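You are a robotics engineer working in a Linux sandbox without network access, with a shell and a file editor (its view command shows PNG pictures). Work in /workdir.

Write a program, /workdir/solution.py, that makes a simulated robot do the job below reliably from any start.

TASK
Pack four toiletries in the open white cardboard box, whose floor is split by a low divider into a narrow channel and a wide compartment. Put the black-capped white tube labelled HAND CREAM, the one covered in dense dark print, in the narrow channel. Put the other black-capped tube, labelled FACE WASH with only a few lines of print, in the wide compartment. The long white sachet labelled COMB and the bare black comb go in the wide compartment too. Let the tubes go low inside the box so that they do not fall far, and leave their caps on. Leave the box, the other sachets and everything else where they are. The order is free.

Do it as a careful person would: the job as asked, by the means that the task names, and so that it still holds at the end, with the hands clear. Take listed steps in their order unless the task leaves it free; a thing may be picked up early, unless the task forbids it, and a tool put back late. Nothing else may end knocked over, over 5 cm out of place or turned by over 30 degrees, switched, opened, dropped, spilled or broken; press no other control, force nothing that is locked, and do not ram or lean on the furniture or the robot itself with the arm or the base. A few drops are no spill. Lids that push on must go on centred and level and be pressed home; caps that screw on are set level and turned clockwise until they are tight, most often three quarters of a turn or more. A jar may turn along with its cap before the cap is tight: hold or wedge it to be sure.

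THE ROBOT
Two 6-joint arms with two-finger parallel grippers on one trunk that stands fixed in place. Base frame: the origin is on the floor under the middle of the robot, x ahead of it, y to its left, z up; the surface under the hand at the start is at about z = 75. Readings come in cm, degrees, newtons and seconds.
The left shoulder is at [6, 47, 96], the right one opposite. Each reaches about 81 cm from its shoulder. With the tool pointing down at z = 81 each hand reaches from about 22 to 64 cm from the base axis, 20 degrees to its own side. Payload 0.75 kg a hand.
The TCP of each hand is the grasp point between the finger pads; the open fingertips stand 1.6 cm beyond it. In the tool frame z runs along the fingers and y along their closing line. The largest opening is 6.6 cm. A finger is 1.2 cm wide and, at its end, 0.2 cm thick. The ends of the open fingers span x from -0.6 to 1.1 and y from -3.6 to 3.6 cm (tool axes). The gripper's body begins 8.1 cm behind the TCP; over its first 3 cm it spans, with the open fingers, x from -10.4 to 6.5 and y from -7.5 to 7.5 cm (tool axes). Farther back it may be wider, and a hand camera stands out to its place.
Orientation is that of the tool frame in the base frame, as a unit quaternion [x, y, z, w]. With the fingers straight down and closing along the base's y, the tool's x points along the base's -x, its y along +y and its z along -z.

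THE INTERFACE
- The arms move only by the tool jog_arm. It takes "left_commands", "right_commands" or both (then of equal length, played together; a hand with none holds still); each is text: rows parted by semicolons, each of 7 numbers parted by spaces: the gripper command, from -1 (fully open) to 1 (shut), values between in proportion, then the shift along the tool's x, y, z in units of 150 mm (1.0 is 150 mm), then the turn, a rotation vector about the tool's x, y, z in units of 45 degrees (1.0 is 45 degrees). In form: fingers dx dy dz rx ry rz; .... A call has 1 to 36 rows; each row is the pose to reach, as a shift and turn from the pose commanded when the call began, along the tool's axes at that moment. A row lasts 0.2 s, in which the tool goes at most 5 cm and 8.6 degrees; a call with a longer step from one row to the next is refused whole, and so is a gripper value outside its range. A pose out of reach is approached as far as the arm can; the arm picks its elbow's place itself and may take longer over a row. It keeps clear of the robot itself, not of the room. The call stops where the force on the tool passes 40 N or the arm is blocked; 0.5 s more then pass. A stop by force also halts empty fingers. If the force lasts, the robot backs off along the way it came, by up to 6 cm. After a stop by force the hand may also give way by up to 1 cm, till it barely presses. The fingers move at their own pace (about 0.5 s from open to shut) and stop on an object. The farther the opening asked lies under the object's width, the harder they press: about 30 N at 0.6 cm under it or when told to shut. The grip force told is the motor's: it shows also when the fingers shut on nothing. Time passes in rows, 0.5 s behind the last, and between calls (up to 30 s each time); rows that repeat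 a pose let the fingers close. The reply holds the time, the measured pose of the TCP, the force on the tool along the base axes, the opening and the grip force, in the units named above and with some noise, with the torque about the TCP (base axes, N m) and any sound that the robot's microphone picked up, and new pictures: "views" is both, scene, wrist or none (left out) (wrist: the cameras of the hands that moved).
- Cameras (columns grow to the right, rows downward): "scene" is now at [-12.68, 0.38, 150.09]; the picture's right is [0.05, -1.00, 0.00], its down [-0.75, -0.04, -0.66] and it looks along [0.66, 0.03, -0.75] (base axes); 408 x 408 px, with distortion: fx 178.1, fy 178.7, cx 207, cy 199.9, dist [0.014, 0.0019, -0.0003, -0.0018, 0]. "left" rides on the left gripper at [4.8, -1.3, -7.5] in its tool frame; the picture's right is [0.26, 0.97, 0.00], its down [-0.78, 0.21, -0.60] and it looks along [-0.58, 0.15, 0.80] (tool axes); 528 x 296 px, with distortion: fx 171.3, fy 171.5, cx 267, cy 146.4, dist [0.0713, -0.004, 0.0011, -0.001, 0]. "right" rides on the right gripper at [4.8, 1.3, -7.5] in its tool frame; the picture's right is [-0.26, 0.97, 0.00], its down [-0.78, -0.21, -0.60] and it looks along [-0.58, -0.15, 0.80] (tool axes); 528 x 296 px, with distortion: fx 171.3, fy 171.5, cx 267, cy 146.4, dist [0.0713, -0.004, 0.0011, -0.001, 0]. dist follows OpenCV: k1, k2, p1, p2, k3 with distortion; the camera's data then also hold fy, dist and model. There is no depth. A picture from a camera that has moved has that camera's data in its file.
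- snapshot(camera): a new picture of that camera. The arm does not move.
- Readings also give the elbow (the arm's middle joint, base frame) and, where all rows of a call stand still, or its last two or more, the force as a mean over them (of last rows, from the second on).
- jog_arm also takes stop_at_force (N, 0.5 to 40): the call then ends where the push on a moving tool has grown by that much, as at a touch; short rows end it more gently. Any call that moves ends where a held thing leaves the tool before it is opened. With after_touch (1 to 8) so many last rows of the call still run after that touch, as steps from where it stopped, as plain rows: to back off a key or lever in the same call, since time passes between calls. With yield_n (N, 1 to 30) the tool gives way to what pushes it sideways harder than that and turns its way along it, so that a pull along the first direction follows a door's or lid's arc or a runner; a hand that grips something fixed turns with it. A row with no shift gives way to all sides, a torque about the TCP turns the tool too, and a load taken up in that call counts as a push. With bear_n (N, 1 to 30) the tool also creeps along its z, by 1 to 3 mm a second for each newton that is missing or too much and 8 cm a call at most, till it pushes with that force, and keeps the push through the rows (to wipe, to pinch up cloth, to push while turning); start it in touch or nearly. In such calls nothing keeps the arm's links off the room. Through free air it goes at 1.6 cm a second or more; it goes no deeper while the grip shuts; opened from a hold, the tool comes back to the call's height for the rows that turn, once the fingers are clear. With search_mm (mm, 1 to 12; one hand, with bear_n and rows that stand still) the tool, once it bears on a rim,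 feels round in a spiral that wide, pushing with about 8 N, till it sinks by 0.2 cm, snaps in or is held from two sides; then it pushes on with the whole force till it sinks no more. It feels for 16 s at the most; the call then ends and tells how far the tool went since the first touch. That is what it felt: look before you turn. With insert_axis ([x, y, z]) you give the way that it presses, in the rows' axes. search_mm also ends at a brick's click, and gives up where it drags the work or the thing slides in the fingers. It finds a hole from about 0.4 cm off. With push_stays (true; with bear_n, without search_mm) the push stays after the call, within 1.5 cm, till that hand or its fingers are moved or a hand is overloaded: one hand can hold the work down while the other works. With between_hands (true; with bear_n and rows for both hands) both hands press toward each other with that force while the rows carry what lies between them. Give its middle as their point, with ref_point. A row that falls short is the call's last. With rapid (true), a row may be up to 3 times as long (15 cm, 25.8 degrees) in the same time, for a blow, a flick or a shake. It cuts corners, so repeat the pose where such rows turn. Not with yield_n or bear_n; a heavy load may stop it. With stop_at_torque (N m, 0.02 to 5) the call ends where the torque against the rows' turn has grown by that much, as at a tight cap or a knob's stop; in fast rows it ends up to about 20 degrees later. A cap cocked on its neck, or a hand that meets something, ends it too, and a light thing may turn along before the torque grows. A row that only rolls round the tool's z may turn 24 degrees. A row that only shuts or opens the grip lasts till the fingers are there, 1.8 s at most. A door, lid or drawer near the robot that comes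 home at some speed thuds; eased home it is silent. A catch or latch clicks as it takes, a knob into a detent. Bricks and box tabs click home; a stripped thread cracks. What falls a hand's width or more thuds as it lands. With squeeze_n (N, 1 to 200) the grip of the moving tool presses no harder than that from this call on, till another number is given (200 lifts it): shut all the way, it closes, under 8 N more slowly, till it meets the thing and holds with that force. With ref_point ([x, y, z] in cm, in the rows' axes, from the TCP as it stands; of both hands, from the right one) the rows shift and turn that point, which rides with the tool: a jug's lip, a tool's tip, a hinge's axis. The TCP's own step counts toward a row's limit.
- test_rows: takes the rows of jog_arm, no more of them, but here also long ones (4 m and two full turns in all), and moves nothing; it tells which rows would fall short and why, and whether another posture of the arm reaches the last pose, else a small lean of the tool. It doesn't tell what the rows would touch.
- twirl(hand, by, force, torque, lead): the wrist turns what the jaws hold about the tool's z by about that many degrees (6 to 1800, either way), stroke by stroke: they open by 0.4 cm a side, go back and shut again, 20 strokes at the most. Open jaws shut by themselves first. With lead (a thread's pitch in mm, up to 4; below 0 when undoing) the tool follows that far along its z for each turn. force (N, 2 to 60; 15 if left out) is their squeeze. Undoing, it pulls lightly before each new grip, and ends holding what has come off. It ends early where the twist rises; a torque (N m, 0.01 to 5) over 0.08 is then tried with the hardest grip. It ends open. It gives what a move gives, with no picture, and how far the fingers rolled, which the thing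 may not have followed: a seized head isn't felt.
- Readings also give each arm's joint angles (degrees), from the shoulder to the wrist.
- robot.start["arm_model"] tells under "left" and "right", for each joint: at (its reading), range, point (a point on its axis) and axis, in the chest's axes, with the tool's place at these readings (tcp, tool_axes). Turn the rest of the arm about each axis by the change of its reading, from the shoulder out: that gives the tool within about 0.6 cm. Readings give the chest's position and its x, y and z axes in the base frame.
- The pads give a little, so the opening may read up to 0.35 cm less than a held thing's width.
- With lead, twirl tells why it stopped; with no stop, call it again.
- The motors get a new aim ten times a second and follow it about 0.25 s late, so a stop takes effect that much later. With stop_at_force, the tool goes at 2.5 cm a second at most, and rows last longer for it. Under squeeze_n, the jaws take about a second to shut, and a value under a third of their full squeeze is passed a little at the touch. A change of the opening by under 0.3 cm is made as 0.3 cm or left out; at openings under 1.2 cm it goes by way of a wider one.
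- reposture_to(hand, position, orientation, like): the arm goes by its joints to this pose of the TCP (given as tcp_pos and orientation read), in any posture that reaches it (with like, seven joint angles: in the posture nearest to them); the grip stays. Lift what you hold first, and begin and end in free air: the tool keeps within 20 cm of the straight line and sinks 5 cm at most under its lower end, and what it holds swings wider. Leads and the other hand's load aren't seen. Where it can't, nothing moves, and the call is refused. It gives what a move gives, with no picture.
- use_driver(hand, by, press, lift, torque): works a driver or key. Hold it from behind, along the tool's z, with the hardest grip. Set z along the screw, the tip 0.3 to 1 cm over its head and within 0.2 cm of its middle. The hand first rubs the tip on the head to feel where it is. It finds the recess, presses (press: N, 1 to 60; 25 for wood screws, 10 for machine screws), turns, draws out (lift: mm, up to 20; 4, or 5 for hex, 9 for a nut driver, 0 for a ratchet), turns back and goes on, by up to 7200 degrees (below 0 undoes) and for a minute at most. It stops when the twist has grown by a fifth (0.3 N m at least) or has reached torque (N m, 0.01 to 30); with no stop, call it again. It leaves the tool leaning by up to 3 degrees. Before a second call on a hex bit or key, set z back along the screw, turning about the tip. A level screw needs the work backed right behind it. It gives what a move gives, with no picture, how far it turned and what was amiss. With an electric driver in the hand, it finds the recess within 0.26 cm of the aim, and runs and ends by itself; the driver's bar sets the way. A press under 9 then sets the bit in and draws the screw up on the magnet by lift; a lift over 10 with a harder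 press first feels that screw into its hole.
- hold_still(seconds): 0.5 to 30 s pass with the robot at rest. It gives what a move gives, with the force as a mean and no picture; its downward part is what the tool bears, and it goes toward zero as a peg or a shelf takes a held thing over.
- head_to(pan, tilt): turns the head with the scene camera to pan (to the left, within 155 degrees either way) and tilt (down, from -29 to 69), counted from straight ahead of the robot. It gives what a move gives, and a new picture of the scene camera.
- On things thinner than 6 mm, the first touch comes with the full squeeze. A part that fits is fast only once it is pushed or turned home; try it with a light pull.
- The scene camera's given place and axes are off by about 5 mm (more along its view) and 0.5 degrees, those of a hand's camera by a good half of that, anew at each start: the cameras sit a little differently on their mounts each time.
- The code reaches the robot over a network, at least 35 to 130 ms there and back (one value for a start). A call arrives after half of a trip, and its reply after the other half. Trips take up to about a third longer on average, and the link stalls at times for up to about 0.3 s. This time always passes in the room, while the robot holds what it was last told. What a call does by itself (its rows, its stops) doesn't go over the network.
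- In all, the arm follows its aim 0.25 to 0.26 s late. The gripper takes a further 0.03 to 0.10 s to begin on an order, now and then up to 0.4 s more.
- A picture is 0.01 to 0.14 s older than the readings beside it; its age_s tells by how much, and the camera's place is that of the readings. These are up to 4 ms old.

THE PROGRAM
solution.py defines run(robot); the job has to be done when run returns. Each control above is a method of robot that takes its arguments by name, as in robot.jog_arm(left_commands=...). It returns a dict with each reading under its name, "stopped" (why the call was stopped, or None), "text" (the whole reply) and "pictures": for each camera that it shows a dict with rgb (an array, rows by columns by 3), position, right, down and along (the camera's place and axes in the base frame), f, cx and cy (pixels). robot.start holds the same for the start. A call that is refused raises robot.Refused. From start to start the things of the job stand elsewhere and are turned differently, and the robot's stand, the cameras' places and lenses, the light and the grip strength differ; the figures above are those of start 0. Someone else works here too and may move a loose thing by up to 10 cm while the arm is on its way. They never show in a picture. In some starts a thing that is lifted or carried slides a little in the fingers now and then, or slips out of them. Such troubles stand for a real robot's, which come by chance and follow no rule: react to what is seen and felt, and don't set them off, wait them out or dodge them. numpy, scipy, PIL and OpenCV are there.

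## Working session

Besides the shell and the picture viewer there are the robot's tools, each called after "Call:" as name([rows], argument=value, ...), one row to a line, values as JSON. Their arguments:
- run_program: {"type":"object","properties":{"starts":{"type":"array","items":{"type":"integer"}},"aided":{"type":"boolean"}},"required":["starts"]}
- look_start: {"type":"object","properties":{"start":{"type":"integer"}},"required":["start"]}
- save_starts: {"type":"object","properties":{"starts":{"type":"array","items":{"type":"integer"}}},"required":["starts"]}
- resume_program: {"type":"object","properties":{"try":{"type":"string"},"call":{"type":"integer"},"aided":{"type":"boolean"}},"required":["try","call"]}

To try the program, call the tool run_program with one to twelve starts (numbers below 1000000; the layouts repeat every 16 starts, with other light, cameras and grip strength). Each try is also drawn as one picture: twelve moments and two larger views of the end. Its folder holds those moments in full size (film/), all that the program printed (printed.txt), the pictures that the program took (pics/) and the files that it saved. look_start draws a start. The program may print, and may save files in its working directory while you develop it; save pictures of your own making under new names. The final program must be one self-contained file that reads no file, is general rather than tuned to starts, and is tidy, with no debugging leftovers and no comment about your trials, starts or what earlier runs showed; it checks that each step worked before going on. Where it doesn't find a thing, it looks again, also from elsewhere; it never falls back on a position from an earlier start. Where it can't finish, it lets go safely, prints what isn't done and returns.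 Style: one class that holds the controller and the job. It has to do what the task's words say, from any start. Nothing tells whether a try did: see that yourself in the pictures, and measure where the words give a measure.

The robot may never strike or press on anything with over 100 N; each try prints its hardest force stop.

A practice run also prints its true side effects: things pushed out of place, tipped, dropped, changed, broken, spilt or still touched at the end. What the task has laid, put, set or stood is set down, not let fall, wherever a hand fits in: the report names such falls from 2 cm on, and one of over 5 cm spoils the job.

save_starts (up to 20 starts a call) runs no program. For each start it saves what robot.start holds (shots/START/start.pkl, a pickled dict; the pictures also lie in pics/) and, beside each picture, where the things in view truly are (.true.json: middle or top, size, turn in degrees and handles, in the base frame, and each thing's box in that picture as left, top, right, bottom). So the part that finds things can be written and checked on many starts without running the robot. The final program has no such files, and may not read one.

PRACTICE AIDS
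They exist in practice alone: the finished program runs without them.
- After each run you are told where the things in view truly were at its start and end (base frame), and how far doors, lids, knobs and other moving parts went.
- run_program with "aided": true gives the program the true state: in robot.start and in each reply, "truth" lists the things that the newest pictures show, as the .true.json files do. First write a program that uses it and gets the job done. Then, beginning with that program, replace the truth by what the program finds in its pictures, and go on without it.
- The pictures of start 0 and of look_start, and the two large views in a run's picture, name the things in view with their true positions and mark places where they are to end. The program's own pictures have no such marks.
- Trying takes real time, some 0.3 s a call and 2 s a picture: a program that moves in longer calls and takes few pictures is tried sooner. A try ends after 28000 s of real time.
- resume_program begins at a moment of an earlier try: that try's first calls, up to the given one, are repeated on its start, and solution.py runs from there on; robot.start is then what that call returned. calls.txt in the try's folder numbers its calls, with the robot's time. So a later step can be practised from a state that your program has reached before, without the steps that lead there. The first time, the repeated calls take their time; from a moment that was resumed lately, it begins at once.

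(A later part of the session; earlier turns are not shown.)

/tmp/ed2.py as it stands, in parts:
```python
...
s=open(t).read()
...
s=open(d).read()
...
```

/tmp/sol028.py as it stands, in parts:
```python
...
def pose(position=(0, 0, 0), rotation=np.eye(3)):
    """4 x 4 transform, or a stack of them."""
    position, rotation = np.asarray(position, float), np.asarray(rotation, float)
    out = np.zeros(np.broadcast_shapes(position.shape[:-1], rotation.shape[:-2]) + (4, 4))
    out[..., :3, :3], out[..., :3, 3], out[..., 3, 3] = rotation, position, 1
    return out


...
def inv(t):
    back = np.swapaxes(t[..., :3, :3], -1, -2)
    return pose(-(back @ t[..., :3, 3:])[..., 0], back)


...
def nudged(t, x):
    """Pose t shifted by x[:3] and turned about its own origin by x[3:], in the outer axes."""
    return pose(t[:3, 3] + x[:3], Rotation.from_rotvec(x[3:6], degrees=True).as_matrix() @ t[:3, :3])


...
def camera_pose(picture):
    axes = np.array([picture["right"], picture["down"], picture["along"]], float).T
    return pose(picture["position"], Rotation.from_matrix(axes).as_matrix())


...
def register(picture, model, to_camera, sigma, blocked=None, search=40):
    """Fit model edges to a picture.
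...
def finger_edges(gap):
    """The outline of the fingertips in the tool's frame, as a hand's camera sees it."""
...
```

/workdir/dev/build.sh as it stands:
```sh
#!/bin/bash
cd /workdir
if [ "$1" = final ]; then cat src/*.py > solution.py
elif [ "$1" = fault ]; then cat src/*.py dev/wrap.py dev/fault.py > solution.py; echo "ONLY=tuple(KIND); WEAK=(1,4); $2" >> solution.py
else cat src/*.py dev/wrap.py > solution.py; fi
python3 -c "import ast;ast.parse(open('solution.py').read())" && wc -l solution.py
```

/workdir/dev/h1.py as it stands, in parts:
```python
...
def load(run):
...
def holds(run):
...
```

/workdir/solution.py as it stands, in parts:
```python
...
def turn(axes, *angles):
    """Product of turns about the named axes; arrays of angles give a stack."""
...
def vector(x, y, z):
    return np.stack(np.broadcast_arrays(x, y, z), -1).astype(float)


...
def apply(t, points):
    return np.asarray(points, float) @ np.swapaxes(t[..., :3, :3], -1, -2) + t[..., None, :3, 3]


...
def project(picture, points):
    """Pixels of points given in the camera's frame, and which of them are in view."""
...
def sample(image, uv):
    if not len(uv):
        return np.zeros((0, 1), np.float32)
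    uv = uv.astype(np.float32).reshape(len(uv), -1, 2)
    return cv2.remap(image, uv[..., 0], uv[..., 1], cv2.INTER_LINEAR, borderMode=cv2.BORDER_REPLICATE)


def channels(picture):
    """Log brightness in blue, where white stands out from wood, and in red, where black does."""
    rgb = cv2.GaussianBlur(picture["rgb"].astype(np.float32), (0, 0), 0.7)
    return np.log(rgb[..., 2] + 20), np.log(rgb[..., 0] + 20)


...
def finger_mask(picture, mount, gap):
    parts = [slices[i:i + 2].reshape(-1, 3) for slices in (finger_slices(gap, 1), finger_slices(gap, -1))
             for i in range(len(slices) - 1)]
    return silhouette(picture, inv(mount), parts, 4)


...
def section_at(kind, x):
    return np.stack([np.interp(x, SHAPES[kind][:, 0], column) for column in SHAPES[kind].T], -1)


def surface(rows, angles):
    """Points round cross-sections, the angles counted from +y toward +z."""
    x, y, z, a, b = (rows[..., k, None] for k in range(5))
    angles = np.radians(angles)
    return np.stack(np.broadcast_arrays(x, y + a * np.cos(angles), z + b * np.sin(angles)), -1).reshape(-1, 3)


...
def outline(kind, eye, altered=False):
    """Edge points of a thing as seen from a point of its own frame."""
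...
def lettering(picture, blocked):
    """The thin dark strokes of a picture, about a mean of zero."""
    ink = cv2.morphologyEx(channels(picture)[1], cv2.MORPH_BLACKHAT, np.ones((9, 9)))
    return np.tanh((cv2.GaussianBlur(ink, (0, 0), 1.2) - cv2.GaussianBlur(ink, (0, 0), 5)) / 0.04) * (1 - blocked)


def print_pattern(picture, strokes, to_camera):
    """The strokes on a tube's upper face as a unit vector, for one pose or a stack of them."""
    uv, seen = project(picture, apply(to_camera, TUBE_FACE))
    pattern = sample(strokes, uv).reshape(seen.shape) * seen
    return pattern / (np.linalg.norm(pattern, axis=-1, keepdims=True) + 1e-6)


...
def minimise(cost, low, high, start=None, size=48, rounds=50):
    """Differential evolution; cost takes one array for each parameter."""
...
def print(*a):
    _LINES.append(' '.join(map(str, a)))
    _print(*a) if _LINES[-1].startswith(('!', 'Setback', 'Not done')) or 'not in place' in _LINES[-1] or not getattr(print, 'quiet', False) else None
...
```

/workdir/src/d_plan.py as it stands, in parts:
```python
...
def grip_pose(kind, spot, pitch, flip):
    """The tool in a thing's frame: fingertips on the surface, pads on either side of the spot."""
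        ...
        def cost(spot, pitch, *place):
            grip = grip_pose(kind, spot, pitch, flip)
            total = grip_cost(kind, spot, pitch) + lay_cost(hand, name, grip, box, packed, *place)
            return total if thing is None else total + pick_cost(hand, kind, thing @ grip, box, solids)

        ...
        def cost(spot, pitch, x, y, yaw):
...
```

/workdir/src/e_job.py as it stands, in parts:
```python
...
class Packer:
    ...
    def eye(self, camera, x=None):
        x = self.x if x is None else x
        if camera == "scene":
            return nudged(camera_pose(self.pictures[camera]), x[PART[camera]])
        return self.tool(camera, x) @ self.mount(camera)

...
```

View /workdir/pics/m.png

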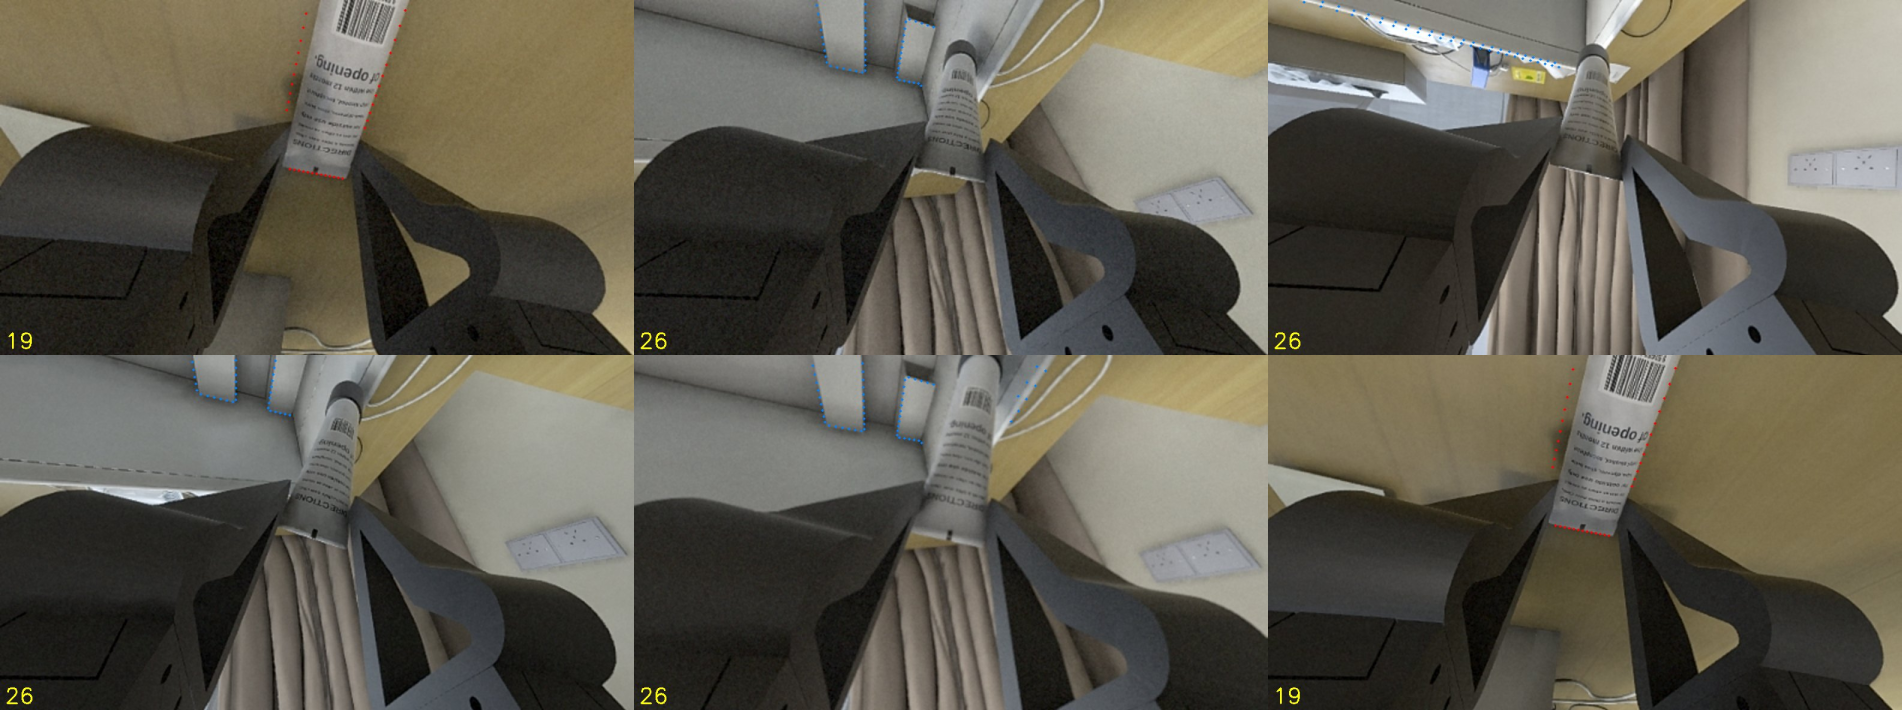

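```bash
cd /workdir && cat runs/030_start72/notes.txt | sed -n 14,32p | cut -c1-200; python3 - <<'E'
import pickle
L=pickle.load(open('/workdir/runs/030_start72/log.pkl','rb'))['log']
for i in range(15,32):
    n,k,r=L[i]; print(i,n,{a:(b if 'comm' not in a else len(b.split(';'))) for a,b in k.items()},r['left_finger_gap'],r['left_grasp_force'],r['left_tcp_pos'],r['stopped'])
E
tail -3 solution.py
```

```text
  [11] fit left face wash sup 0.77 n 99 at [26.91 25.09 75.89] 0.2 moved 0.38 0.4 err [-10.09  10.99  -0.01] tilt 86 
  [11] fit left face wash sup 0.00 n 89 at [26.33 25.17 75.9 ] 172.2 moved 0.60 7.9 err [-10.67  11.07   0.  ] tilt 86 
{'hand cream': 0.026024743914604187, 'face wash': 0.10205642879009247}
hand cream left 2.57 [3.4 4.  0. ] [ -2.9  10.1   1.  -22.   20.5   0. ]
  [13] fit left hand cream sup 0.98 n 55 at [27.06 25.13 75.89] 0.1 moved 0.19 0.1 err [ 0.06  0.13 -0.01] tilt 86 
  [14] settle 1 calls, goal [30.7 25.1 80.7] miss [ 0.06  0.02  0.21 -0.49 -0.31  0.22] F [2.8, -4.2, 7.7] gap 5.4 0.0
  [15] fit left hand cream sup 0.95 n 55 at [27.08 25.11 75.9 ] 0.1 moved 0.05 0.0 err [ 0.08  0.11 -0.  ] tilt 86 
  [16] settle 1 calls, goal [30.7 25.1 78.2] miss [ 0.07  0.02  0.07 -0.07  0.08  0.31] F [2.9, -0.3, 6.9] gap 5.4 0.0
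down [ 0.   -0.04 -0.03 -0.28  0.06  0.23]
gap 3.12 3.6263414634146343 [ 0.03  0.06 -0.03  0.08 -0.07  0.02]
  [19] fit left hand cream sup 0.35 n 35 at [27.14 24.96 75.84] 1.2 moved 0.23 1.2 err [ 0.24 -0.04 -0.06] tilt 86 hand [-0.  -0.1  0.   0.4 -0.  -1.1]
hand cream cost 2.3 [ -3.   10.1   1.  -21.9  20.5   0. ]
FAULT slide hand cream at 22 [ 34.3  24.  101.2]
slide 0.1 0.33 [-0.1  0.7 -3. ]
  [26] fit left box sup 0.84 n 32 at [56.28 10.19 82.5 ] -2.5 moved 0.29 0.3 err [-0.02  0.19  0.  ] tilt 0 
hand cream cost 2.3 [ -2.9  10.1   1.  -21.9  20.5   0. ]
  [29] STOP stopped in row 4 (left hand): the held thing left the tool; the commanded pose is now the measured one [37.6, 39.9, 0.0, 53.9, -28.7, 81.4, 45.3] 
Setback: the hand cream slipped out.
  [32] fit scene box sup 0.76 n 516 at [56.19 10.18 82.5 ] -2.4 moved 0.49 0.6  
15 jog_arm {'left_commands': 1, 'views': 'wrist'} 5.4 0.0 [30.51, 25.42, 80.92] None
16 jog_arm {'left_commands': 4} 5.4 0.0 [30.57, 25.45, 78.34] None
17 jog_arm {'left_commands': 4} 5.44 1.0 [30.54, 25.42, 76.74] None
18 jog_arm {'left_commands': 3, 'squeeze_n': 27} 3.12 24.6 [30.56, 25.53, 76.74] None
19 jog_arm {'left_commands': 1, 'views': 'wrist'} 3.08 24.2 [30.56, 25.53, 76.74] None
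20 jog_arm {'left_commands': 6} 3.08 23.8 [30.53, 25.15, 82.93] None
21 jog_arm {'left_commands': 1, 'views': 'wrist'} 3.08 24.3 [30.53, 25.15, 82.93] None
22 jog_arm {'left_commands': 6} 3.08 23.6 [34.3, 24.0, 101.19] None
23 jog_arm {'left_commands': 2, 'squeeze_n': 5.9425145800537384} 3.4 5.8 [34.57, 24.01, 101.25] None
24 jog_arm {'left_commands': 2, 'squeeze_n': 27} 3.12 24.6 [34.57, 24.01, 101.25] None
25 jog_arm {'left_commands': 8} 3.12 24.4 [55.56, 20.63, 98.67] None
26 jog_arm {'left_commands': 1, 'views': 'wrist'} 3.12 24.6 [55.63, 20.62, 98.65] None
27 jog_arm {'left_commands': 4} 3.28 24.7 [55.84, 20.37, 98.12] None
28 jog_arm {'left_commands': 4} 0.0 19.9 [55.85, 20.62, 95.74] stopped in row 4 (left hand): the held thing left the tool; the commanded pose is now the measured one
29 reposture_to {'hand': 'left', 'position': [55.863676472052944, 20.665454331243595, 96.19302059491163], 'orientation': [-0.04324746995531762, 0.967969495450188, 0.15120056700719736, 0.19571177981172863], 'like': [37.387753137715364, 39.29496749015985, 0.0, 53.985323398361494, -28.274761511900667, 81.21737258886826, 45.53967926681007]} 0.0 19.5 [55.74, 20.52, 95.46] None
30 jog_arm {'left_commands': 6} 0.0 20.0 [55.69, 20.54, 95.45] None
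31 jog_arm {'left_commands': 14} 0.0 19.3 [26.49, 44.38, 105.39] None

_Dev = _Fault
ONLY=tuple(KIND); WEAK=(1,4); COUNT=4; KINDS=('box','box','slide'); WEAK=(3,8)
```

```bash
cd /workdir && dev/build.sh && cat > dev/holds.py <<'E'
# collect the pictures of every tube hold of the logged runs
import sys,glob,pickle,os,re,cv2,numpy as np
sys.path.insert(0,'/workdir'); import solution as S
from scipy.spatial.transform import Rotation as R
out=[]
for run in sorted(sum((glob.glob(f'/workdir/runs/{n}_start*') for n in sys.argv[1:]),[])):
    if not os.path.exists(run+'/log.pkl'): continue
    L=pickle.load(open(run+'/log.pkl','rb'))['log']; notes=open(run+'/notes.txt').read().split('\n')
    files=iter(sorted(f for f in glob.glob(run+'/pics/*.png') if not os.path.basename(f).startswith('000')))
    pics={}
    for i,(n,k,r) in enumerate(L):
        if i==0: continue
        for c,p in r.get('pictures',{}).items():
            f=next(files)
            if c!='scene':
                T=S.pose(r[c+'_tcp_pos'],R.from_quat(r[c+'_orientation']).as_matrix())
                pics[i]=(c,{**p,'rgb':cv2.imread(f)[:,:,::-1].copy(),'mount':S.inv(T)@S.camera_pose(p)},r[c+'_finger_gap'],r[c+'_grasp_force'],T)
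    shifts={h:[] for h in S.SIDE}
    for i,(c,p,gap,F,T) in pics.items():
        if gap>3.9 and F<3 and len(shifts[c])<5:
            E=S.finger_edges(gap); sh,_,sup=S.register(p,lambda e:E,lambda x:S.inv(S.pose(x)@p['mount']),[.25]*3,search=16)
            if sup>.5: shifts[c].append(sh)
    faults=[int(m.group(1)) for l in notes if (m:=re.match(r'FAULT (?:slide|drop) \D+ at (\d+)',l))]
    plan=None
    for l in notes:
        if m:=re.match(r'(hand cream|face wash) (left|right) [\d.]+ \[([^\]]+)\]',l): plan=(m.group(1),m.group(2),[float(v) for v in m.group(3).split()])
        if l.startswith('relay'): plan=None
        if plan and (m:=re.match(r'  \[(\d+)\] fit (\w+) (hand cream|face wash) sup ([\d.]+).* hand \[([^\]]+)\]',l)):
            n0=int(m.group(1)); x=np.array(m.group(5).split(),float)*(float(m.group(4))>=.6); c=plan[1]
            held=S.nudged(np.eye(4),x)@S.inv(S.grip_pose('tube',*plan[2]))
            seq=[]
            for i in sorted(pics):
                if i>=n0 and pics[i][0]==c:
                    if pics[i][3]<10 or pics[i][2]<1: break
                    p=pics[i][1]; mount=S.pose(np.median(shifts[c],0))@p['mount']
                    seq.append(dict(n=i,pic=p,mount=mount,gap=pics[i][2],tool=pics[i][4],fault=any(n0<f<i for f in faults)))
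            out.append(dict(run=os.path.basename(run),name=plan[0],hand=c,grip=plan[2],held=held,seq=seq)); plan=None
pickle.dump(out,open('/tmp/holds.pkl','wb')); print(len(out),sum(len(o['seq'])-1 for o in out),sum(s['fault'] for o in out for s in o['seq']))
E
python3 dev/holds.py 021 022 023 024 028 029 030
```

```text
1578 solution.py
128 342 28
```

```bash
cd /workdir && cat > dev/sw.py <<'E'
import sys,pickle,time,cv2,numpy as np
sys.path.insert(0,'/workdir'); import solution as S
from solution import *
np.set_printoptions(suppress=True,linewidth=200)
H=pickle.load(open('/tmp/holds.pkl','rb'))
ims=[]
for h in H:
    s0=h['seq'][0]; held=h['held']
    cov=lambda s: finger_mask(s['pic'],s['mount'],s['gap'])
    pattern=print_pattern(s0['pic'],lettering(s0['pic'],cov(s0)),inv(s0['mount'])@held)
    for s in h['seq'][1:]:
        st=lettering(s['pic'],cov(s)); tc=inv(s['mount'])
        l0=print_pattern(s['pic'],st,tc@held)@pattern
        if l0>.5 and not s['fault']: continue
        moved=lambda x,z,sw: pose(vector(x,0,z),turn('y',sw))
        like=lambda *p: print_pattern(s['pic'],st,tc@moved(*p)@held)@pattern
        t=time.time()
        c,best=minimise(lambda x,z,sw: .01*(x**2+z**2+(sw/40)**2)-like(x,z,sw),(-2.5,-1,-100),(2.5,2,100),np.zeros(3),size=300,rounds=30)
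        print(h['run'],h['name'],np.round(h['grip'],1),s['n'],'F' if s['fault'] else '-',s['gap'],'l0 %.2f best %.2f'%(l0,like(*best)),np.round(best,1),'%.1fs'%(time.time()-t))
        if s['fault']:
            im=cv2.resize((255*(s['pic']['rgb'][:,:,::-1]/255.)**.7).astype(np.uint8),None,fx=2,fy=2,interpolation=cv2.INTER_CUBIC)
            T=tc@moved(*best)@held; E=outline('tube',inv(T)[:3,3]); uv,ok=project(s['pic'],apply(T,E[:,:3]))
            for q in uv[ok]: cv2.circle(im,tuple(np.rint(q*2+.5).astype(int)),2,(0,255,0),-1)
            im=im[:360,380:700].copy(); cv2.putText(im,h['run'][1:3]+':'+h['run'][9:]+':%d'%s['n'],(4,350),0,.7,(0,255,255),2); ims.append(im)
while len(ims)%6: ims.append(ims[0]*0)
cv2.imwrite('/workdir/pics/m.png',np.vstack([np.hstack(ims[i:i+6]) for i in range(0,len(ims),6)]))
E
python3 dev/sw.py
```

```text
021_start34 face wash [-0.3 41.   1. ] 106 - 2.65 l0 0.48 best 0.52 [ 0.4  0.6 17.5] 0.3s
023_start57 face wash [-0.6 32.1  1. ] 119 F 2.65 l0 0.83 best 0.85 [ 0.1 -0.   1.1] 0.3s
023_start57 face wash [-0.6 32.1  1. ] 122 F 2.65 l0 0.80 best 0.81 [ 0.  -0.   0.7] 0.4s
024_start58 face wash [-1.3 29.7  1. ] 107 F 2.58 l0 0.67 best 0.70 [-0.1  0.1 -0.6] 0.4s
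024_start58 face wash [-1.3 29.7  1. ] 110 F 2.58 l0 0.72 best 0.75 [-0.1  0.  -0.6] 0.4s
024_start59 hand cream [3.4 2.6 0. ] 26 F 3.14 l0 -0.01 best 0.46 [  0.2   1.6 -69.6] 0.4s
024_start59 hand cream [3.4 2.6 0. ] 29 F 3.14 l0 -0.05 best 0.46 [  0.3   1.3 -71. ] 0.3s
024_start59 face wash [-0.6 29.4  1. ] 124 F 2.64 l0 0.83 best 0.84 [0.  0.  0.5] 0.3s
024_start59 face wash [-0.6 29.4  1. ] 126 F 2.64 l0 0.74 best 0.78 [0.  0.  0.5] 0.4s
024_start60 face wash [  0.4 -41.9   0. ] 150 F 2.66 l0 0.93 best 0.93 [-0.   0.  -0.4] 0.3s
024_start60 face wash [  0.4 -41.9   0. ] 152 F 2.66 l0 0.93 best 0.94 [-0.   0.  -0.3] 0.4s
024_start61 face wash [ 0.4 27.8  1. ] 119 F 2.78 l0 0.21 best 0.74 [-0.   0.2  7.2] 0.3s
024_start61 face wash [ 0.4 27.8  1. ] 122 F 2.78 l0 0.25 best 0.76 [ 0. -0.  8.] 0.4s
024_start62 hand cream [3.4 5.1 0. ] 27 F 3.15 l0 0.86 best 0.87 [ 0.  -0.   0.5] 0.3s
024_start62 hand cream [3.4 5.1 0. ] 30 F 3.15 l0 0.63 best 0.91 [ 0.   0.  -0.9] 0.3s
024_start62 face wash [-1.3 32.3  1. ] 133 F 2.5 l0 0.70 best 0.76 [-0.1  0.1 -0.1] 0.3s
024_start62 face wash [-1.3 32.3  1. ] 136 F 2.5 l0 0.73 best 0.73 [-0.1  0.1 -0.6] 0.3s
024_start67 hand cream [3.4 0.4 0. ] 26 F 3.16 l0 0.16 best 0.35 [-0.2  0.7  1.6] 0.4s
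024_start67 hand cream [3.4 0.4 0. ] 28 F 3.16 l0 0.12 best 0.38 [ 0.2 -0.1 11.7] 0.3s
028_start58 face wash [-0.8 32.8  1. ] 104 - 2.69 l0 0.46 best 0.49 [ 0.1 -0.1  0.5] 0.3s
030_start72 hand cream [3.4 4.  0. ] 26 F 3.12 l0 0.10 best 0.54 [  0.5   0.7 -66.4] 0.4s
030_start78 hand cream [3.4 5.6 0. ] 26 F 3.08 l0 0.08 best 0.68 [  0.7   0.5 -56.2] 0.4s
030_start78 hand cream [3.4 5.6 0. ] 29 F 3.08 l0 0.13 best 0.67 [  0.8   0.4 -57.3] 0.4s
030_start78 face wash [ -1.2 -36.1   0. ] 196 F 2.42 l0 0.89 best 0.90 [ 0.  -0.   0.8] 0.4s
030_start78 face wash [ -1.2 -36.1   0. ] 200 F 2.41 l0 0.89 best 0.89 [-0.  -0.   0.4] 0.3s
030_start78 face wash [ -1.2 -36.1   0. ] 203 F 2.41 l0 0.88 best 0.89 [ 0.  -0.   0.5] 0.3s
030_start89 hand cream [ 3.3 13.1  0. ] 26 F 3.15 l0 0.86 best 0.87 [-0.   0.  -0.4] 0.4s
030_start89 hand cream [ 3.3 13.1  0. ] 28 F 3.15 l0 0.82 best 0.86 [-0.   0.  -0.4] 0.4s
030_start89 face wash [ 2.7 18.3  0. ] 110 F 3.04 l0 0.13 best 0.66 [  0.8  -0.  -43. ] 0.4s
030_start89 face wash [ 2.7 18.3  0. ] 113 F 3.04 l0 0.12 best 0.67 [  0.9   0.  -55.6] 0.3s
```

View /workdir/pics/m.png

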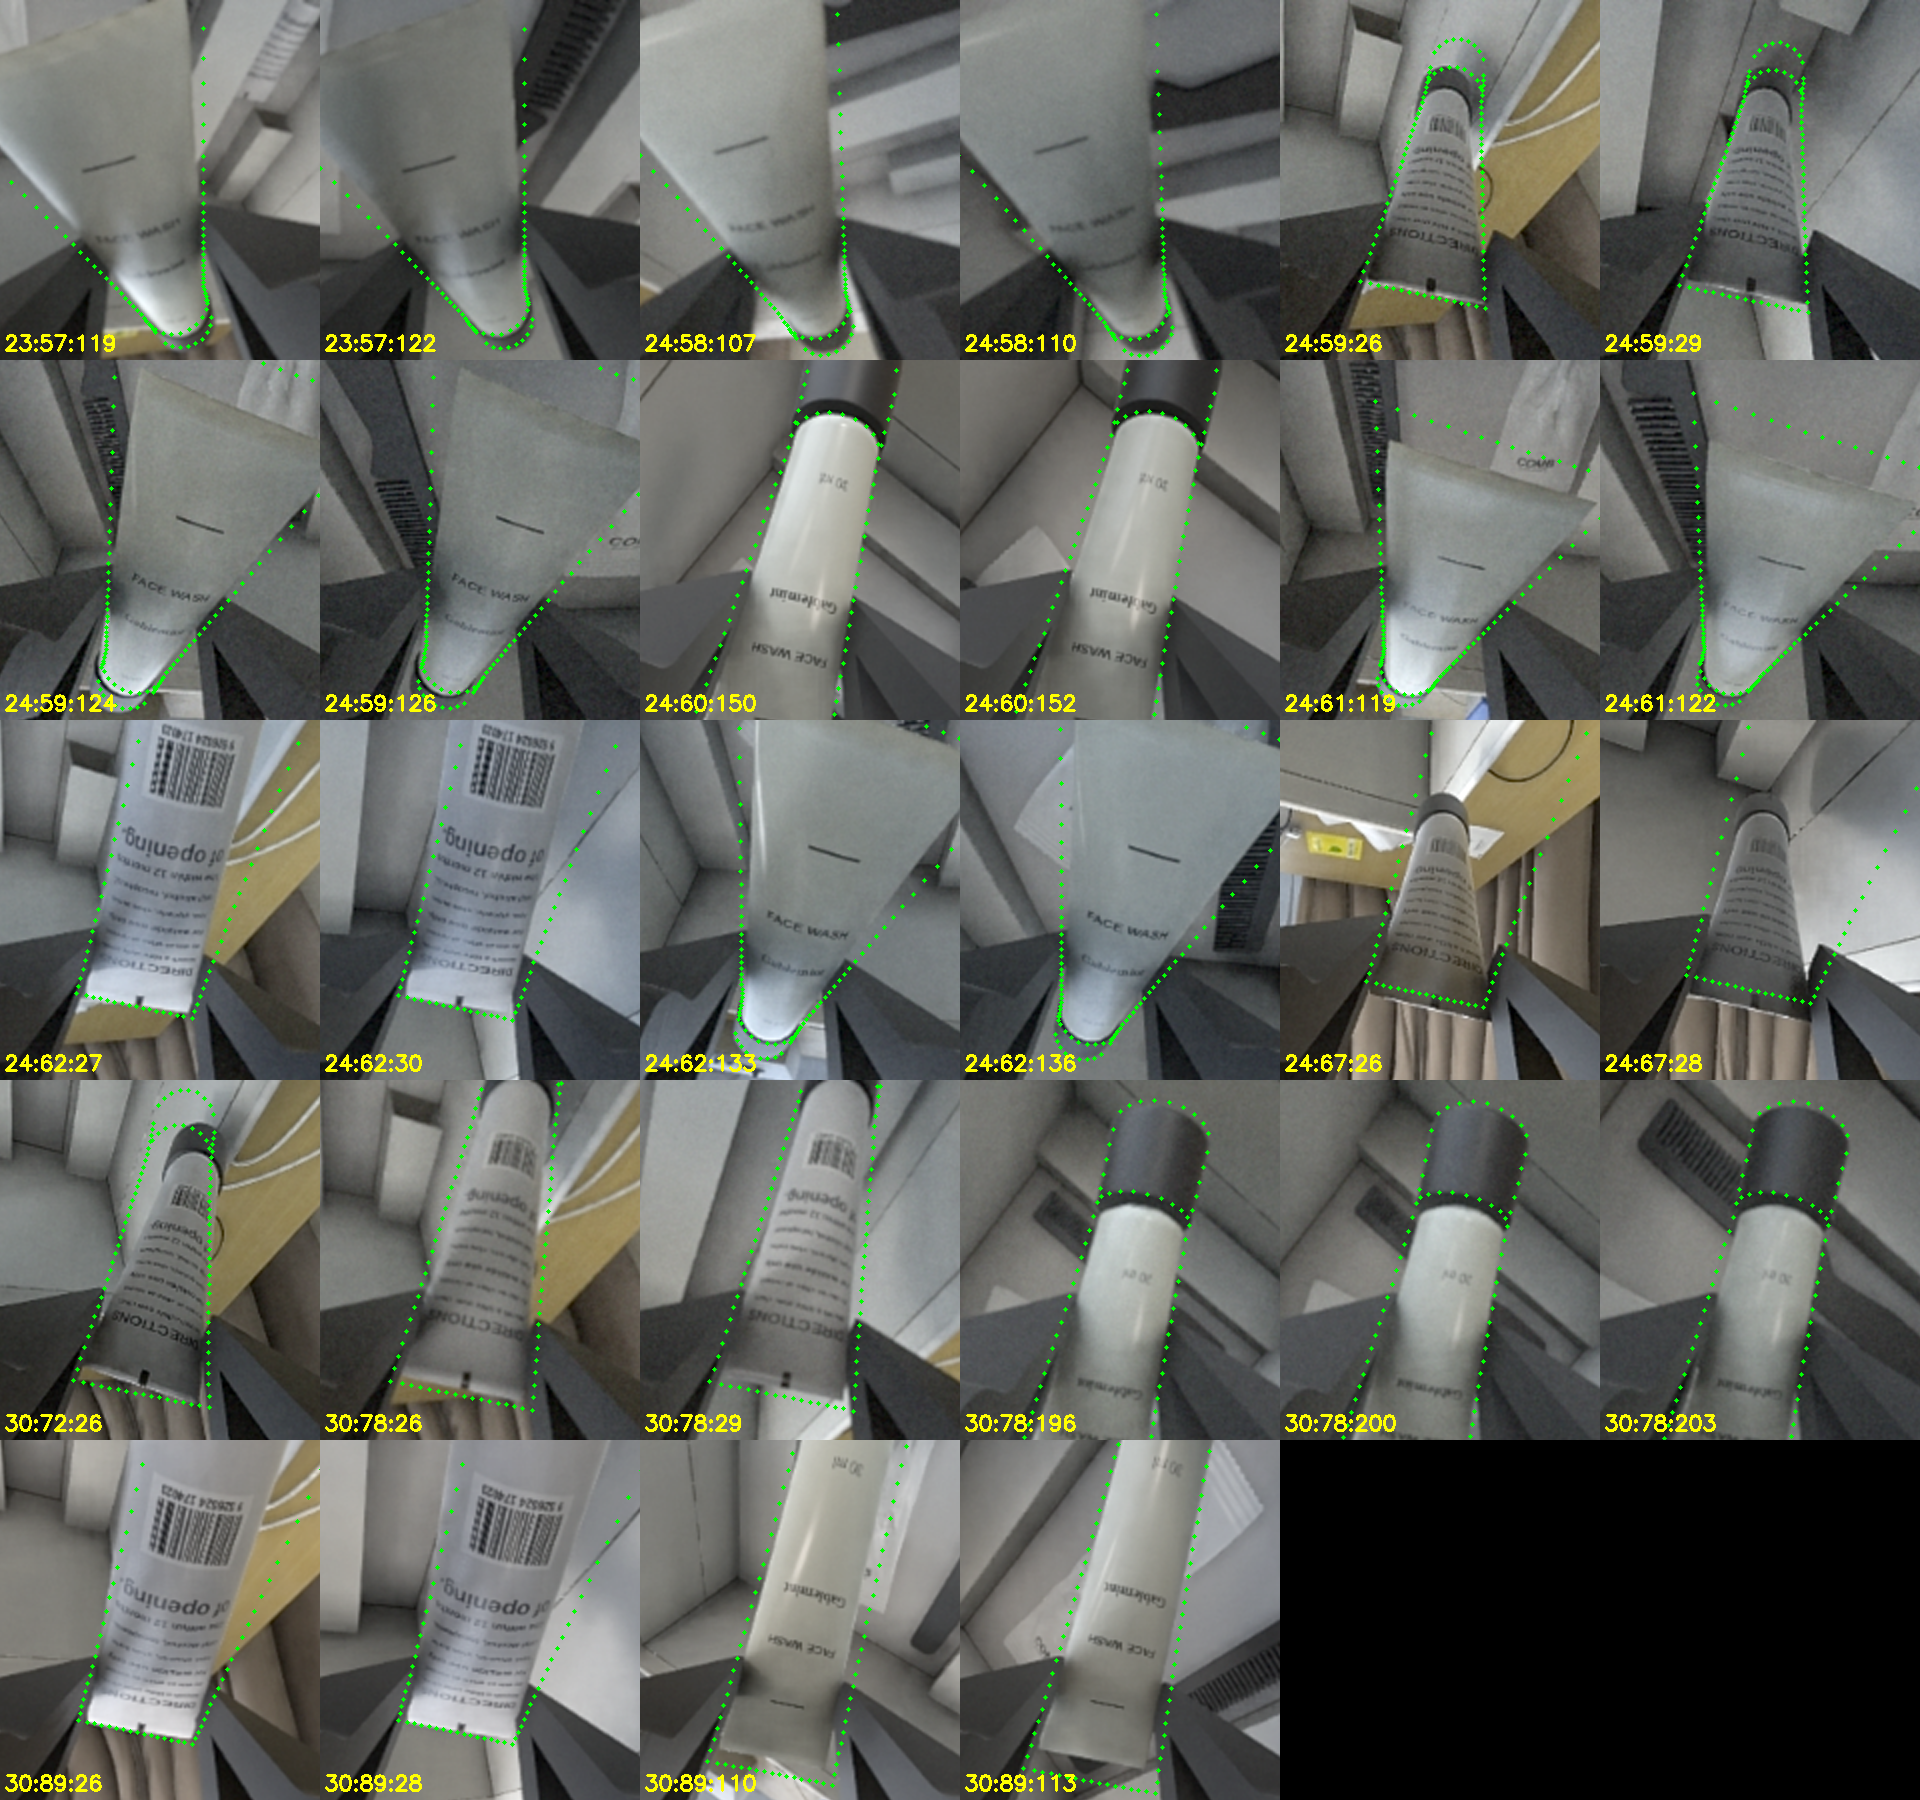

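```bash
cd /workdir && cat > dev/sw.py <<'E'
import sys,pickle,time,cv2,numpy as np
sys.path.insert(0,'/workdir'); import solution as S
from solution import *
np.set_printoptions(suppress=True,linewidth=200)
H=pickle.load(open('/tmp/holds.pkl','rb'))
ims=[]
ANG=np.linspace(50,130,7)
CAP=surface(section_at('tube',np.array([-5.6,-5.0,-4.6])),ANG); NECK=surface(section_at('tube',np.array([-4.0,-3.7,-3.4])),ANG)
def capness(pic,tone,T):
    (a,sa),(b,sb)=(project(pic,apply(T,p)) for p in (CAP,NECK))
    return (np.tanh(sample(tone,b).reshape(sb.shape)-sample(tone,a).reshape(sa.shape))*sa*sb).mean(-1)
for h in H:
    s0=h['seq'][0]; held=h['held']
    cov=lambda s: finger_mask(s['pic'],s['mount'],s['gap'])
    pattern=print_pattern(s0['pic'],lettering(s0['pic'],cov(s0)),inv(s0['mount'])@held)
    for s in h['seq'][1:]:
        st=lettering(s['pic'],cov(s)); tc=inv(s['mount']); tone=channels(s['pic'])[1]
        l0=print_pattern(s['pic'],st,tc@held)@pattern
        if l0>.6: continue
        moved=lambda x,z,sw,sk: pose(vector(x,0,z),turn('yz',sw,sk))
        like=lambda *p: print_pattern(s['pic'],st,tc@moved(*p)@held)@pattern
        cap=lambda *p: capness(s['pic'],tone,tc@moved(*p)@held)
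        t=time.time()
        c,best=minimise(lambda x,z,sw,sk: .01*(x**2+z**2+(sw/40)**2+(sk/4)**2)-like(x,z,sw,sk)-W*cap(x,z,sw,sk),(-2,-.5,-100,-10),(2,2,100,10),np.zeros(4),size=400,rounds=40) if (W:=float(sys.argv[1])) else 0
        print(h['run'],h['name'],np.round(h['grip'],1),s['n'],'F' if s['fault'] else '-',s['gap'],'l0 %.2f best %.2f cap %.2f'%(l0,like(*best),cap(*best)),np.round(best,1),'%.1fs'%(time.time()-t))
        im=cv2.resize((255*(s['pic']['rgb'][:,:,::-1]/255.)**.7).astype(np.uint8),None,fx=2,fy=2,interpolation=cv2.INTER_CUBIC)
        T=tc@moved(*best)@held; E=outline('tube',inv(T)[:3,3]); uv,ok=project(s['pic'],apply(T,E[:,:3]))
        for q in uv[ok]: cv2.circle(im,tuple(np.rint(q*2+.5).astype(int)),2,(0,255,0),-1)
        im=im[:360,380:700].copy(); cv2.putText(im,h['run'][1:3]+':'+h['run'][9:]+':%d'%s['n'],(4,350),0,.7,(0,255,255),2); ims.append(im)
while len(ims)%6: ims.append(ims[0]*0)
cv2.imwrite('/workdir/pics/m.png',np.vstack([np.hstack(ims[i:i+6]) for i in range(0,len(ims),6)])[:1440])
E
python3 dev/sw.py 0.4
```

```text
021_start34 face wash [-0.3 41.   1. ] 106 - 2.65 l0 0.48 best 0.50 cap 0.42 [-0.2  0.4 -2.1  0.5] 0.7s
022_start1001 face wash [-1.2 37.5  1. ] 99 - 2.52 l0 0.59 best 0.59 cap 0.45 [-0.1  0.1 -0.7 -0.6] 0.6s
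022_start2002 face wash [-0.5 40.5  1. ] 116 - 2.61 l0 0.53 best 0.62 cap 0.43 [ 0.1 -0.   1.6 -0.5] 0.6s
022_start700007 face wash [-0.4 41.9  1. ] 102 - 2.67 l0 0.56 best 0.74 cap 0.52 [-0.2  0.4 -1.9  0.6] 0.7s
022_start800008 face wash [ 1.2 31.6  1. ] 112 - 2.83 l0 0.54 best 0.51 cap 0.55 [ 0.3 -0.5  3.   4.9] 0.6s
023_start48 face wash [ 0.2 42.   1. ] 113 - 2.81 l0 0.55 best 0.57 cap 0.45 [-0.4  0.7 -2.8  4.7] 0.6s
023_start51 face wash [ 1.7 33.2  1. ] 157 - 2.92 l0 0.59 best 0.66 cap 0.38 [ 0.3 -0.5  1.6 -1.9] 0.6s
024_start59 hand cream [3.4 2.6 0. ] 26 F 3.14 l0 -0.01 best 0.43 cap 0.59 [ -0.6   0.3 -69.5  -1.5] 0.6s
024_start59 hand cream [3.4 2.6 0. ] 29 F 3.14 l0 -0.05 best 0.37 cap 0.58 [ -0.6   0.4 -69.   -2.8] 0.6s
024_start61 face wash [ 0.4 27.8  1. ] 119 F 2.78 l0 0.21 best 0.73 cap 0.42 [ 0.   0.1  7.8 -0. ] 0.7s
024_start61 face wash [ 0.4 27.8  1. ] 122 F 2.78 l0 0.25 best 0.77 cap 0.56 [ 0.  -0.   8.  -0.7] 0.6s
024_start67 hand cream [3.4 0.4 0. ] 26 F 3.16 l0 0.16 best 0.36 cap 0.00 [-0.1  0.6  5.4  2. ] 0.6s
024_start67 hand cream [3.4 0.4 0. ] 28 F 3.16 l0 0.12 best 0.43 cap 0.00 [-0.1  0.5  5.3  1.8] 0.6s
028_start58 face wash [-0.8 32.8  1. ] 104 - 2.69 l0 0.46 best 0.49 cap 0.37 [ 0.  -0.1  0.2 -0.6] 0.6s
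028_start69 hand cream [ 3.3 13.2  0. ] 43 - 3.06 l0 0.51 best 0.53 cap 0.00 [ 0.   0.   0.3 -0.3] 0.6s
028_start69 hand cream [ 3.3 13.2  0. ] 45 - 3.06 l0 0.51 best 0.55 cap 0.00 [-0.   0.  -0.9  0.6] 0.6s
028_start71 face wash [ 0.4 34.5  1. ] 125 - 2.82 l0 0.58 best 0.61 cap 0.48 [-0.1  0.3 -0.9  3.3] 0.6s
029_start76 hand cream [ 3.4 11.8  0. ] 26 - 3.12 l0 0.53 best 0.85 cap 0.00 [ 0.   0.1 -0.9  1. ] 0.8s
029_start83 face wash [-0.  32.9  1. ] 102 - 2.75 l0 0.56 best 0.56 cap 0.36 [ 0.  -0.1  0.7 -1.4] 0.6s
030_start72 hand cream [3.4 4.  0. ] 26 F 3.12 l0 0.10 best 0.32 cap 0.63 [ -0.1   0.  -67.2   3.2] 0.7s
030_start78 hand cream [3.4 5.6 0. ] 26 F 3.08 l0 0.08 best 0.73 cap 0.00 [  0.8   0.4 -57.3  -1.4] 0.7s
030_start78 hand cream [3.4 5.6 0. ] 29 F 3.08 l0 0.13 best 0.69 cap 0.00 [  0.7   0.4 -55.6  -2.1] 0.6s
030_start89 face wash [ 2.7 18.3  0. ] 110 F 3.04 l0 0.13 best 0.72 cap 0.00 [  0.8  -0.1 -43.4  -1.9] 0.6s
030_start89 face wash [ 2.7 18.3  0. ] 113 F 3.04 l0 0.12 best 0.76 cap 0.00 [  0.8   0.1 -42.3  -2.7] 0.7s
```

View /workdir/pics/m.png

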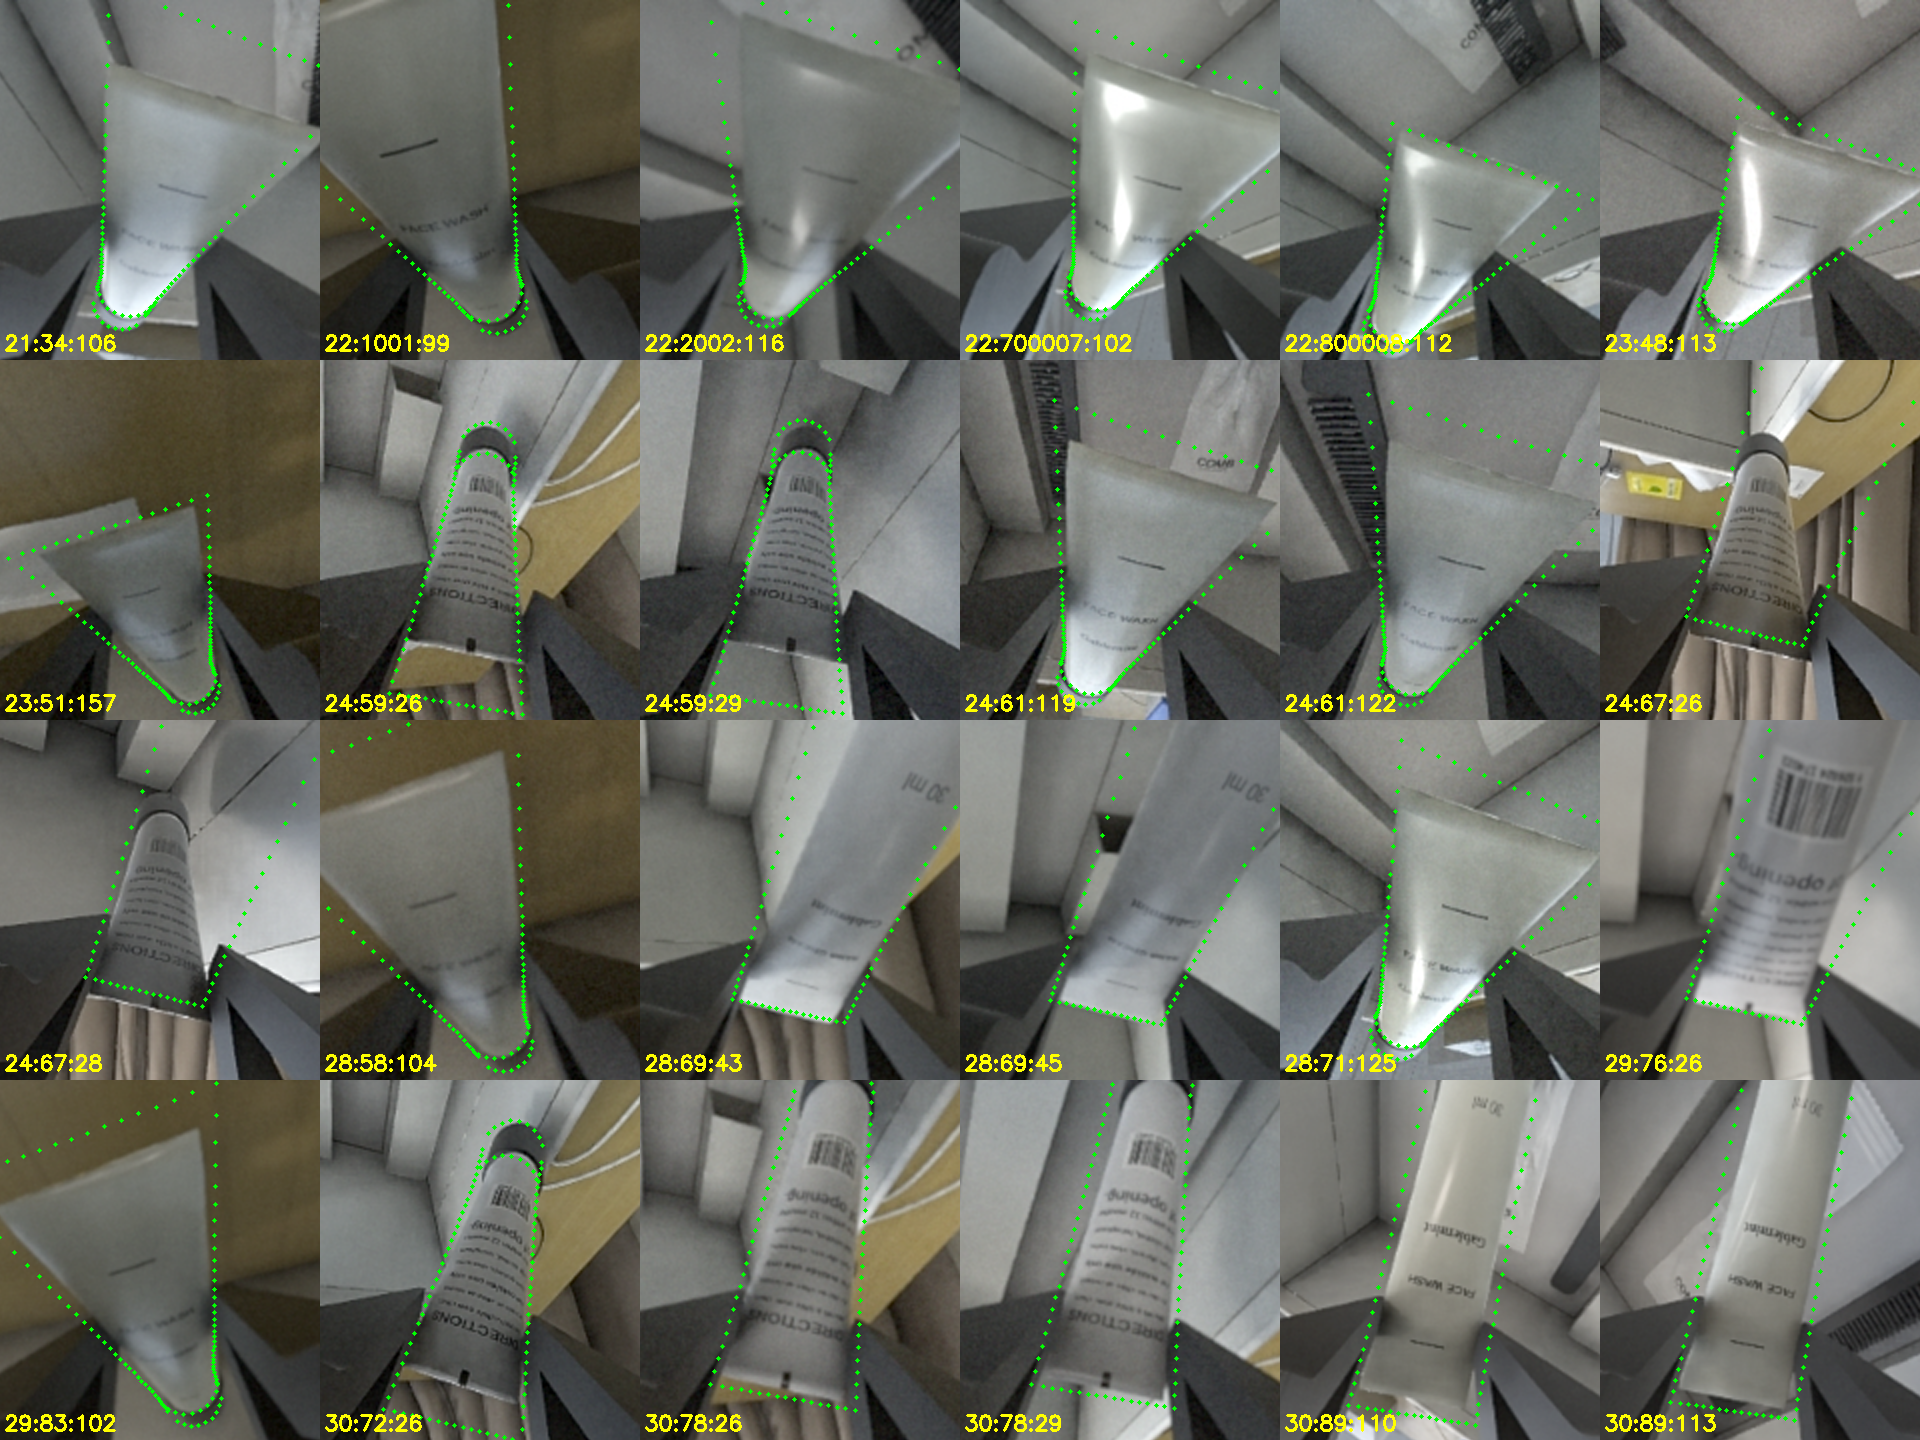

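```bash
cd /workdir && python3 - <<'E'
s=open('dev/sw.py').read()
s=s.replace("moved=lambda x,z,sw,sk: pose(vector(x,0,z),turn('yz',sw,sk))","moved=lambda x,z,sw,sk: pose(vector(x+.3,0,z+.9),turn('yz',sw,sk))@pose((-.3,0,-.9))")
i=s.index("        c,best=minimise"); j=s.index("        print(h['run']")
s=s[:i]+"""        W=float(sys.argv[1]); cost=lambda x,z,sw,sk: .02*(x**2+z**2+(sw/50)**2+(sk/5)**2)-like(x,z,sw,sk)-W*cap(x,z,sw,sk)
        c,best=min((minimise(cost,(-2,-1,a,-8),(2,1,a+40,8),size=120,rounds=30) for a in range(-100,100,40)),key=lambda r:r[0])
"""+s[j:]
s=s.replace("if l0>.6: continue","if l0>.5: continue").replace("'%.1fs'%(time.time()-t)","'cost %.2f from %.2f'%(c,cost(0,0,0,0)),'%.1fs'%(time.time()-t)")
open('dev/sw.py','w').write(s)
E
python3 dev/sw.py 0.4
```

```text
021_start34 face wash [-0.3 41.   1. ] 106 - 2.65 l0 0.48 best 0.51 cap 0.37 [-0.2  0.4 -1.7  1.7] cost -0.65 from -0.63 0.8s
024_start59 hand cream [3.4 2.6 0. ] 26 F 3.14 l0 -0.01 best 0.43 cap 0.64 [ -1.5  -0.2 -70.8  -2.4] cost -0.59 from 0.01 0.8s
024_start59 hand cream [3.4 2.6 0. ] 29 F 3.14 l0 -0.05 best 0.38 cap 0.59 [ -1.8   0.3 -68.3  -2.4] cost -0.51 from 0.05 0.7s
024_start61 face wash [ 0.4 27.8  1. ] 119 F 2.78 l0 0.21 best 0.73 cap 0.43 [ 0.1  0.1  7.8 -0.2] cost -0.90 from -0.34 0.7s
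024_start61 face wash [ 0.4 27.8  1. ] 122 F 2.78 l0 0.25 best 0.77 cap 0.56 [ 0.2 -0.1  8.  -0.8] cost -0.99 from -0.19 0.7s
024_start67 hand cream [3.4 0.4 0. ] 26 F 3.16 l0 0.16 best 0.26 cap 0.51 [ -0.   -0.4 -83.5  -2.7] cost -0.40 from -0.16 0.7s
024_start67 hand cream [3.4 0.4 0. ] 28 F 3.16 l0 0.12 best 0.43 cap 0.00 [0.  0.5 5.6 2. ] cost -0.42 from -0.12 0.6s
028_start58 face wash [-0.8 32.8  1. ] 104 - 2.69 l0 0.46 best 0.48 cap 0.37 [ 0.  -0.1 -0.  -1.1] cost -0.63 from -0.61 0.7s
030_start72 hand cream [3.4 4.  0. ] 26 F 3.12 l0 0.10 best 0.44 cap 0.61 [ -0.   -0.5 -75.6   4.7] cost -0.61 from -0.10 0.6s
030_start78 hand cream [3.4 5.6 0. ] 26 F 3.08 l0 0.08 best 0.73 cap 0.00 [  0.   -0.1 -59.9  -1.8] cost -0.70 from -0.08 0.7s
030_start78 hand cream [3.4 5.6 0. ] 29 F 3.08 l0 0.13 best 0.72 cap 0.00 [  0.   -0.1 -60.2  -1.9] cost -0.69 from -0.13 0.7s
030_start89 face wash [ 2.7 18.3  0. ] 110 F 3.04 l0 0.13 best 0.72 cap 0.00 [  0.1  -0.1 -43.5  -1.9] cost -0.71 from -0.13 0.7s
030_start89 face wash [ 2.7 18.3  0. ] 113 F 3.04 l0 0.12 best 0.76 cap 0.00 [  0.1   0.  -42.6  -2.9] cost -0.74 from -0.12 0.6s
```

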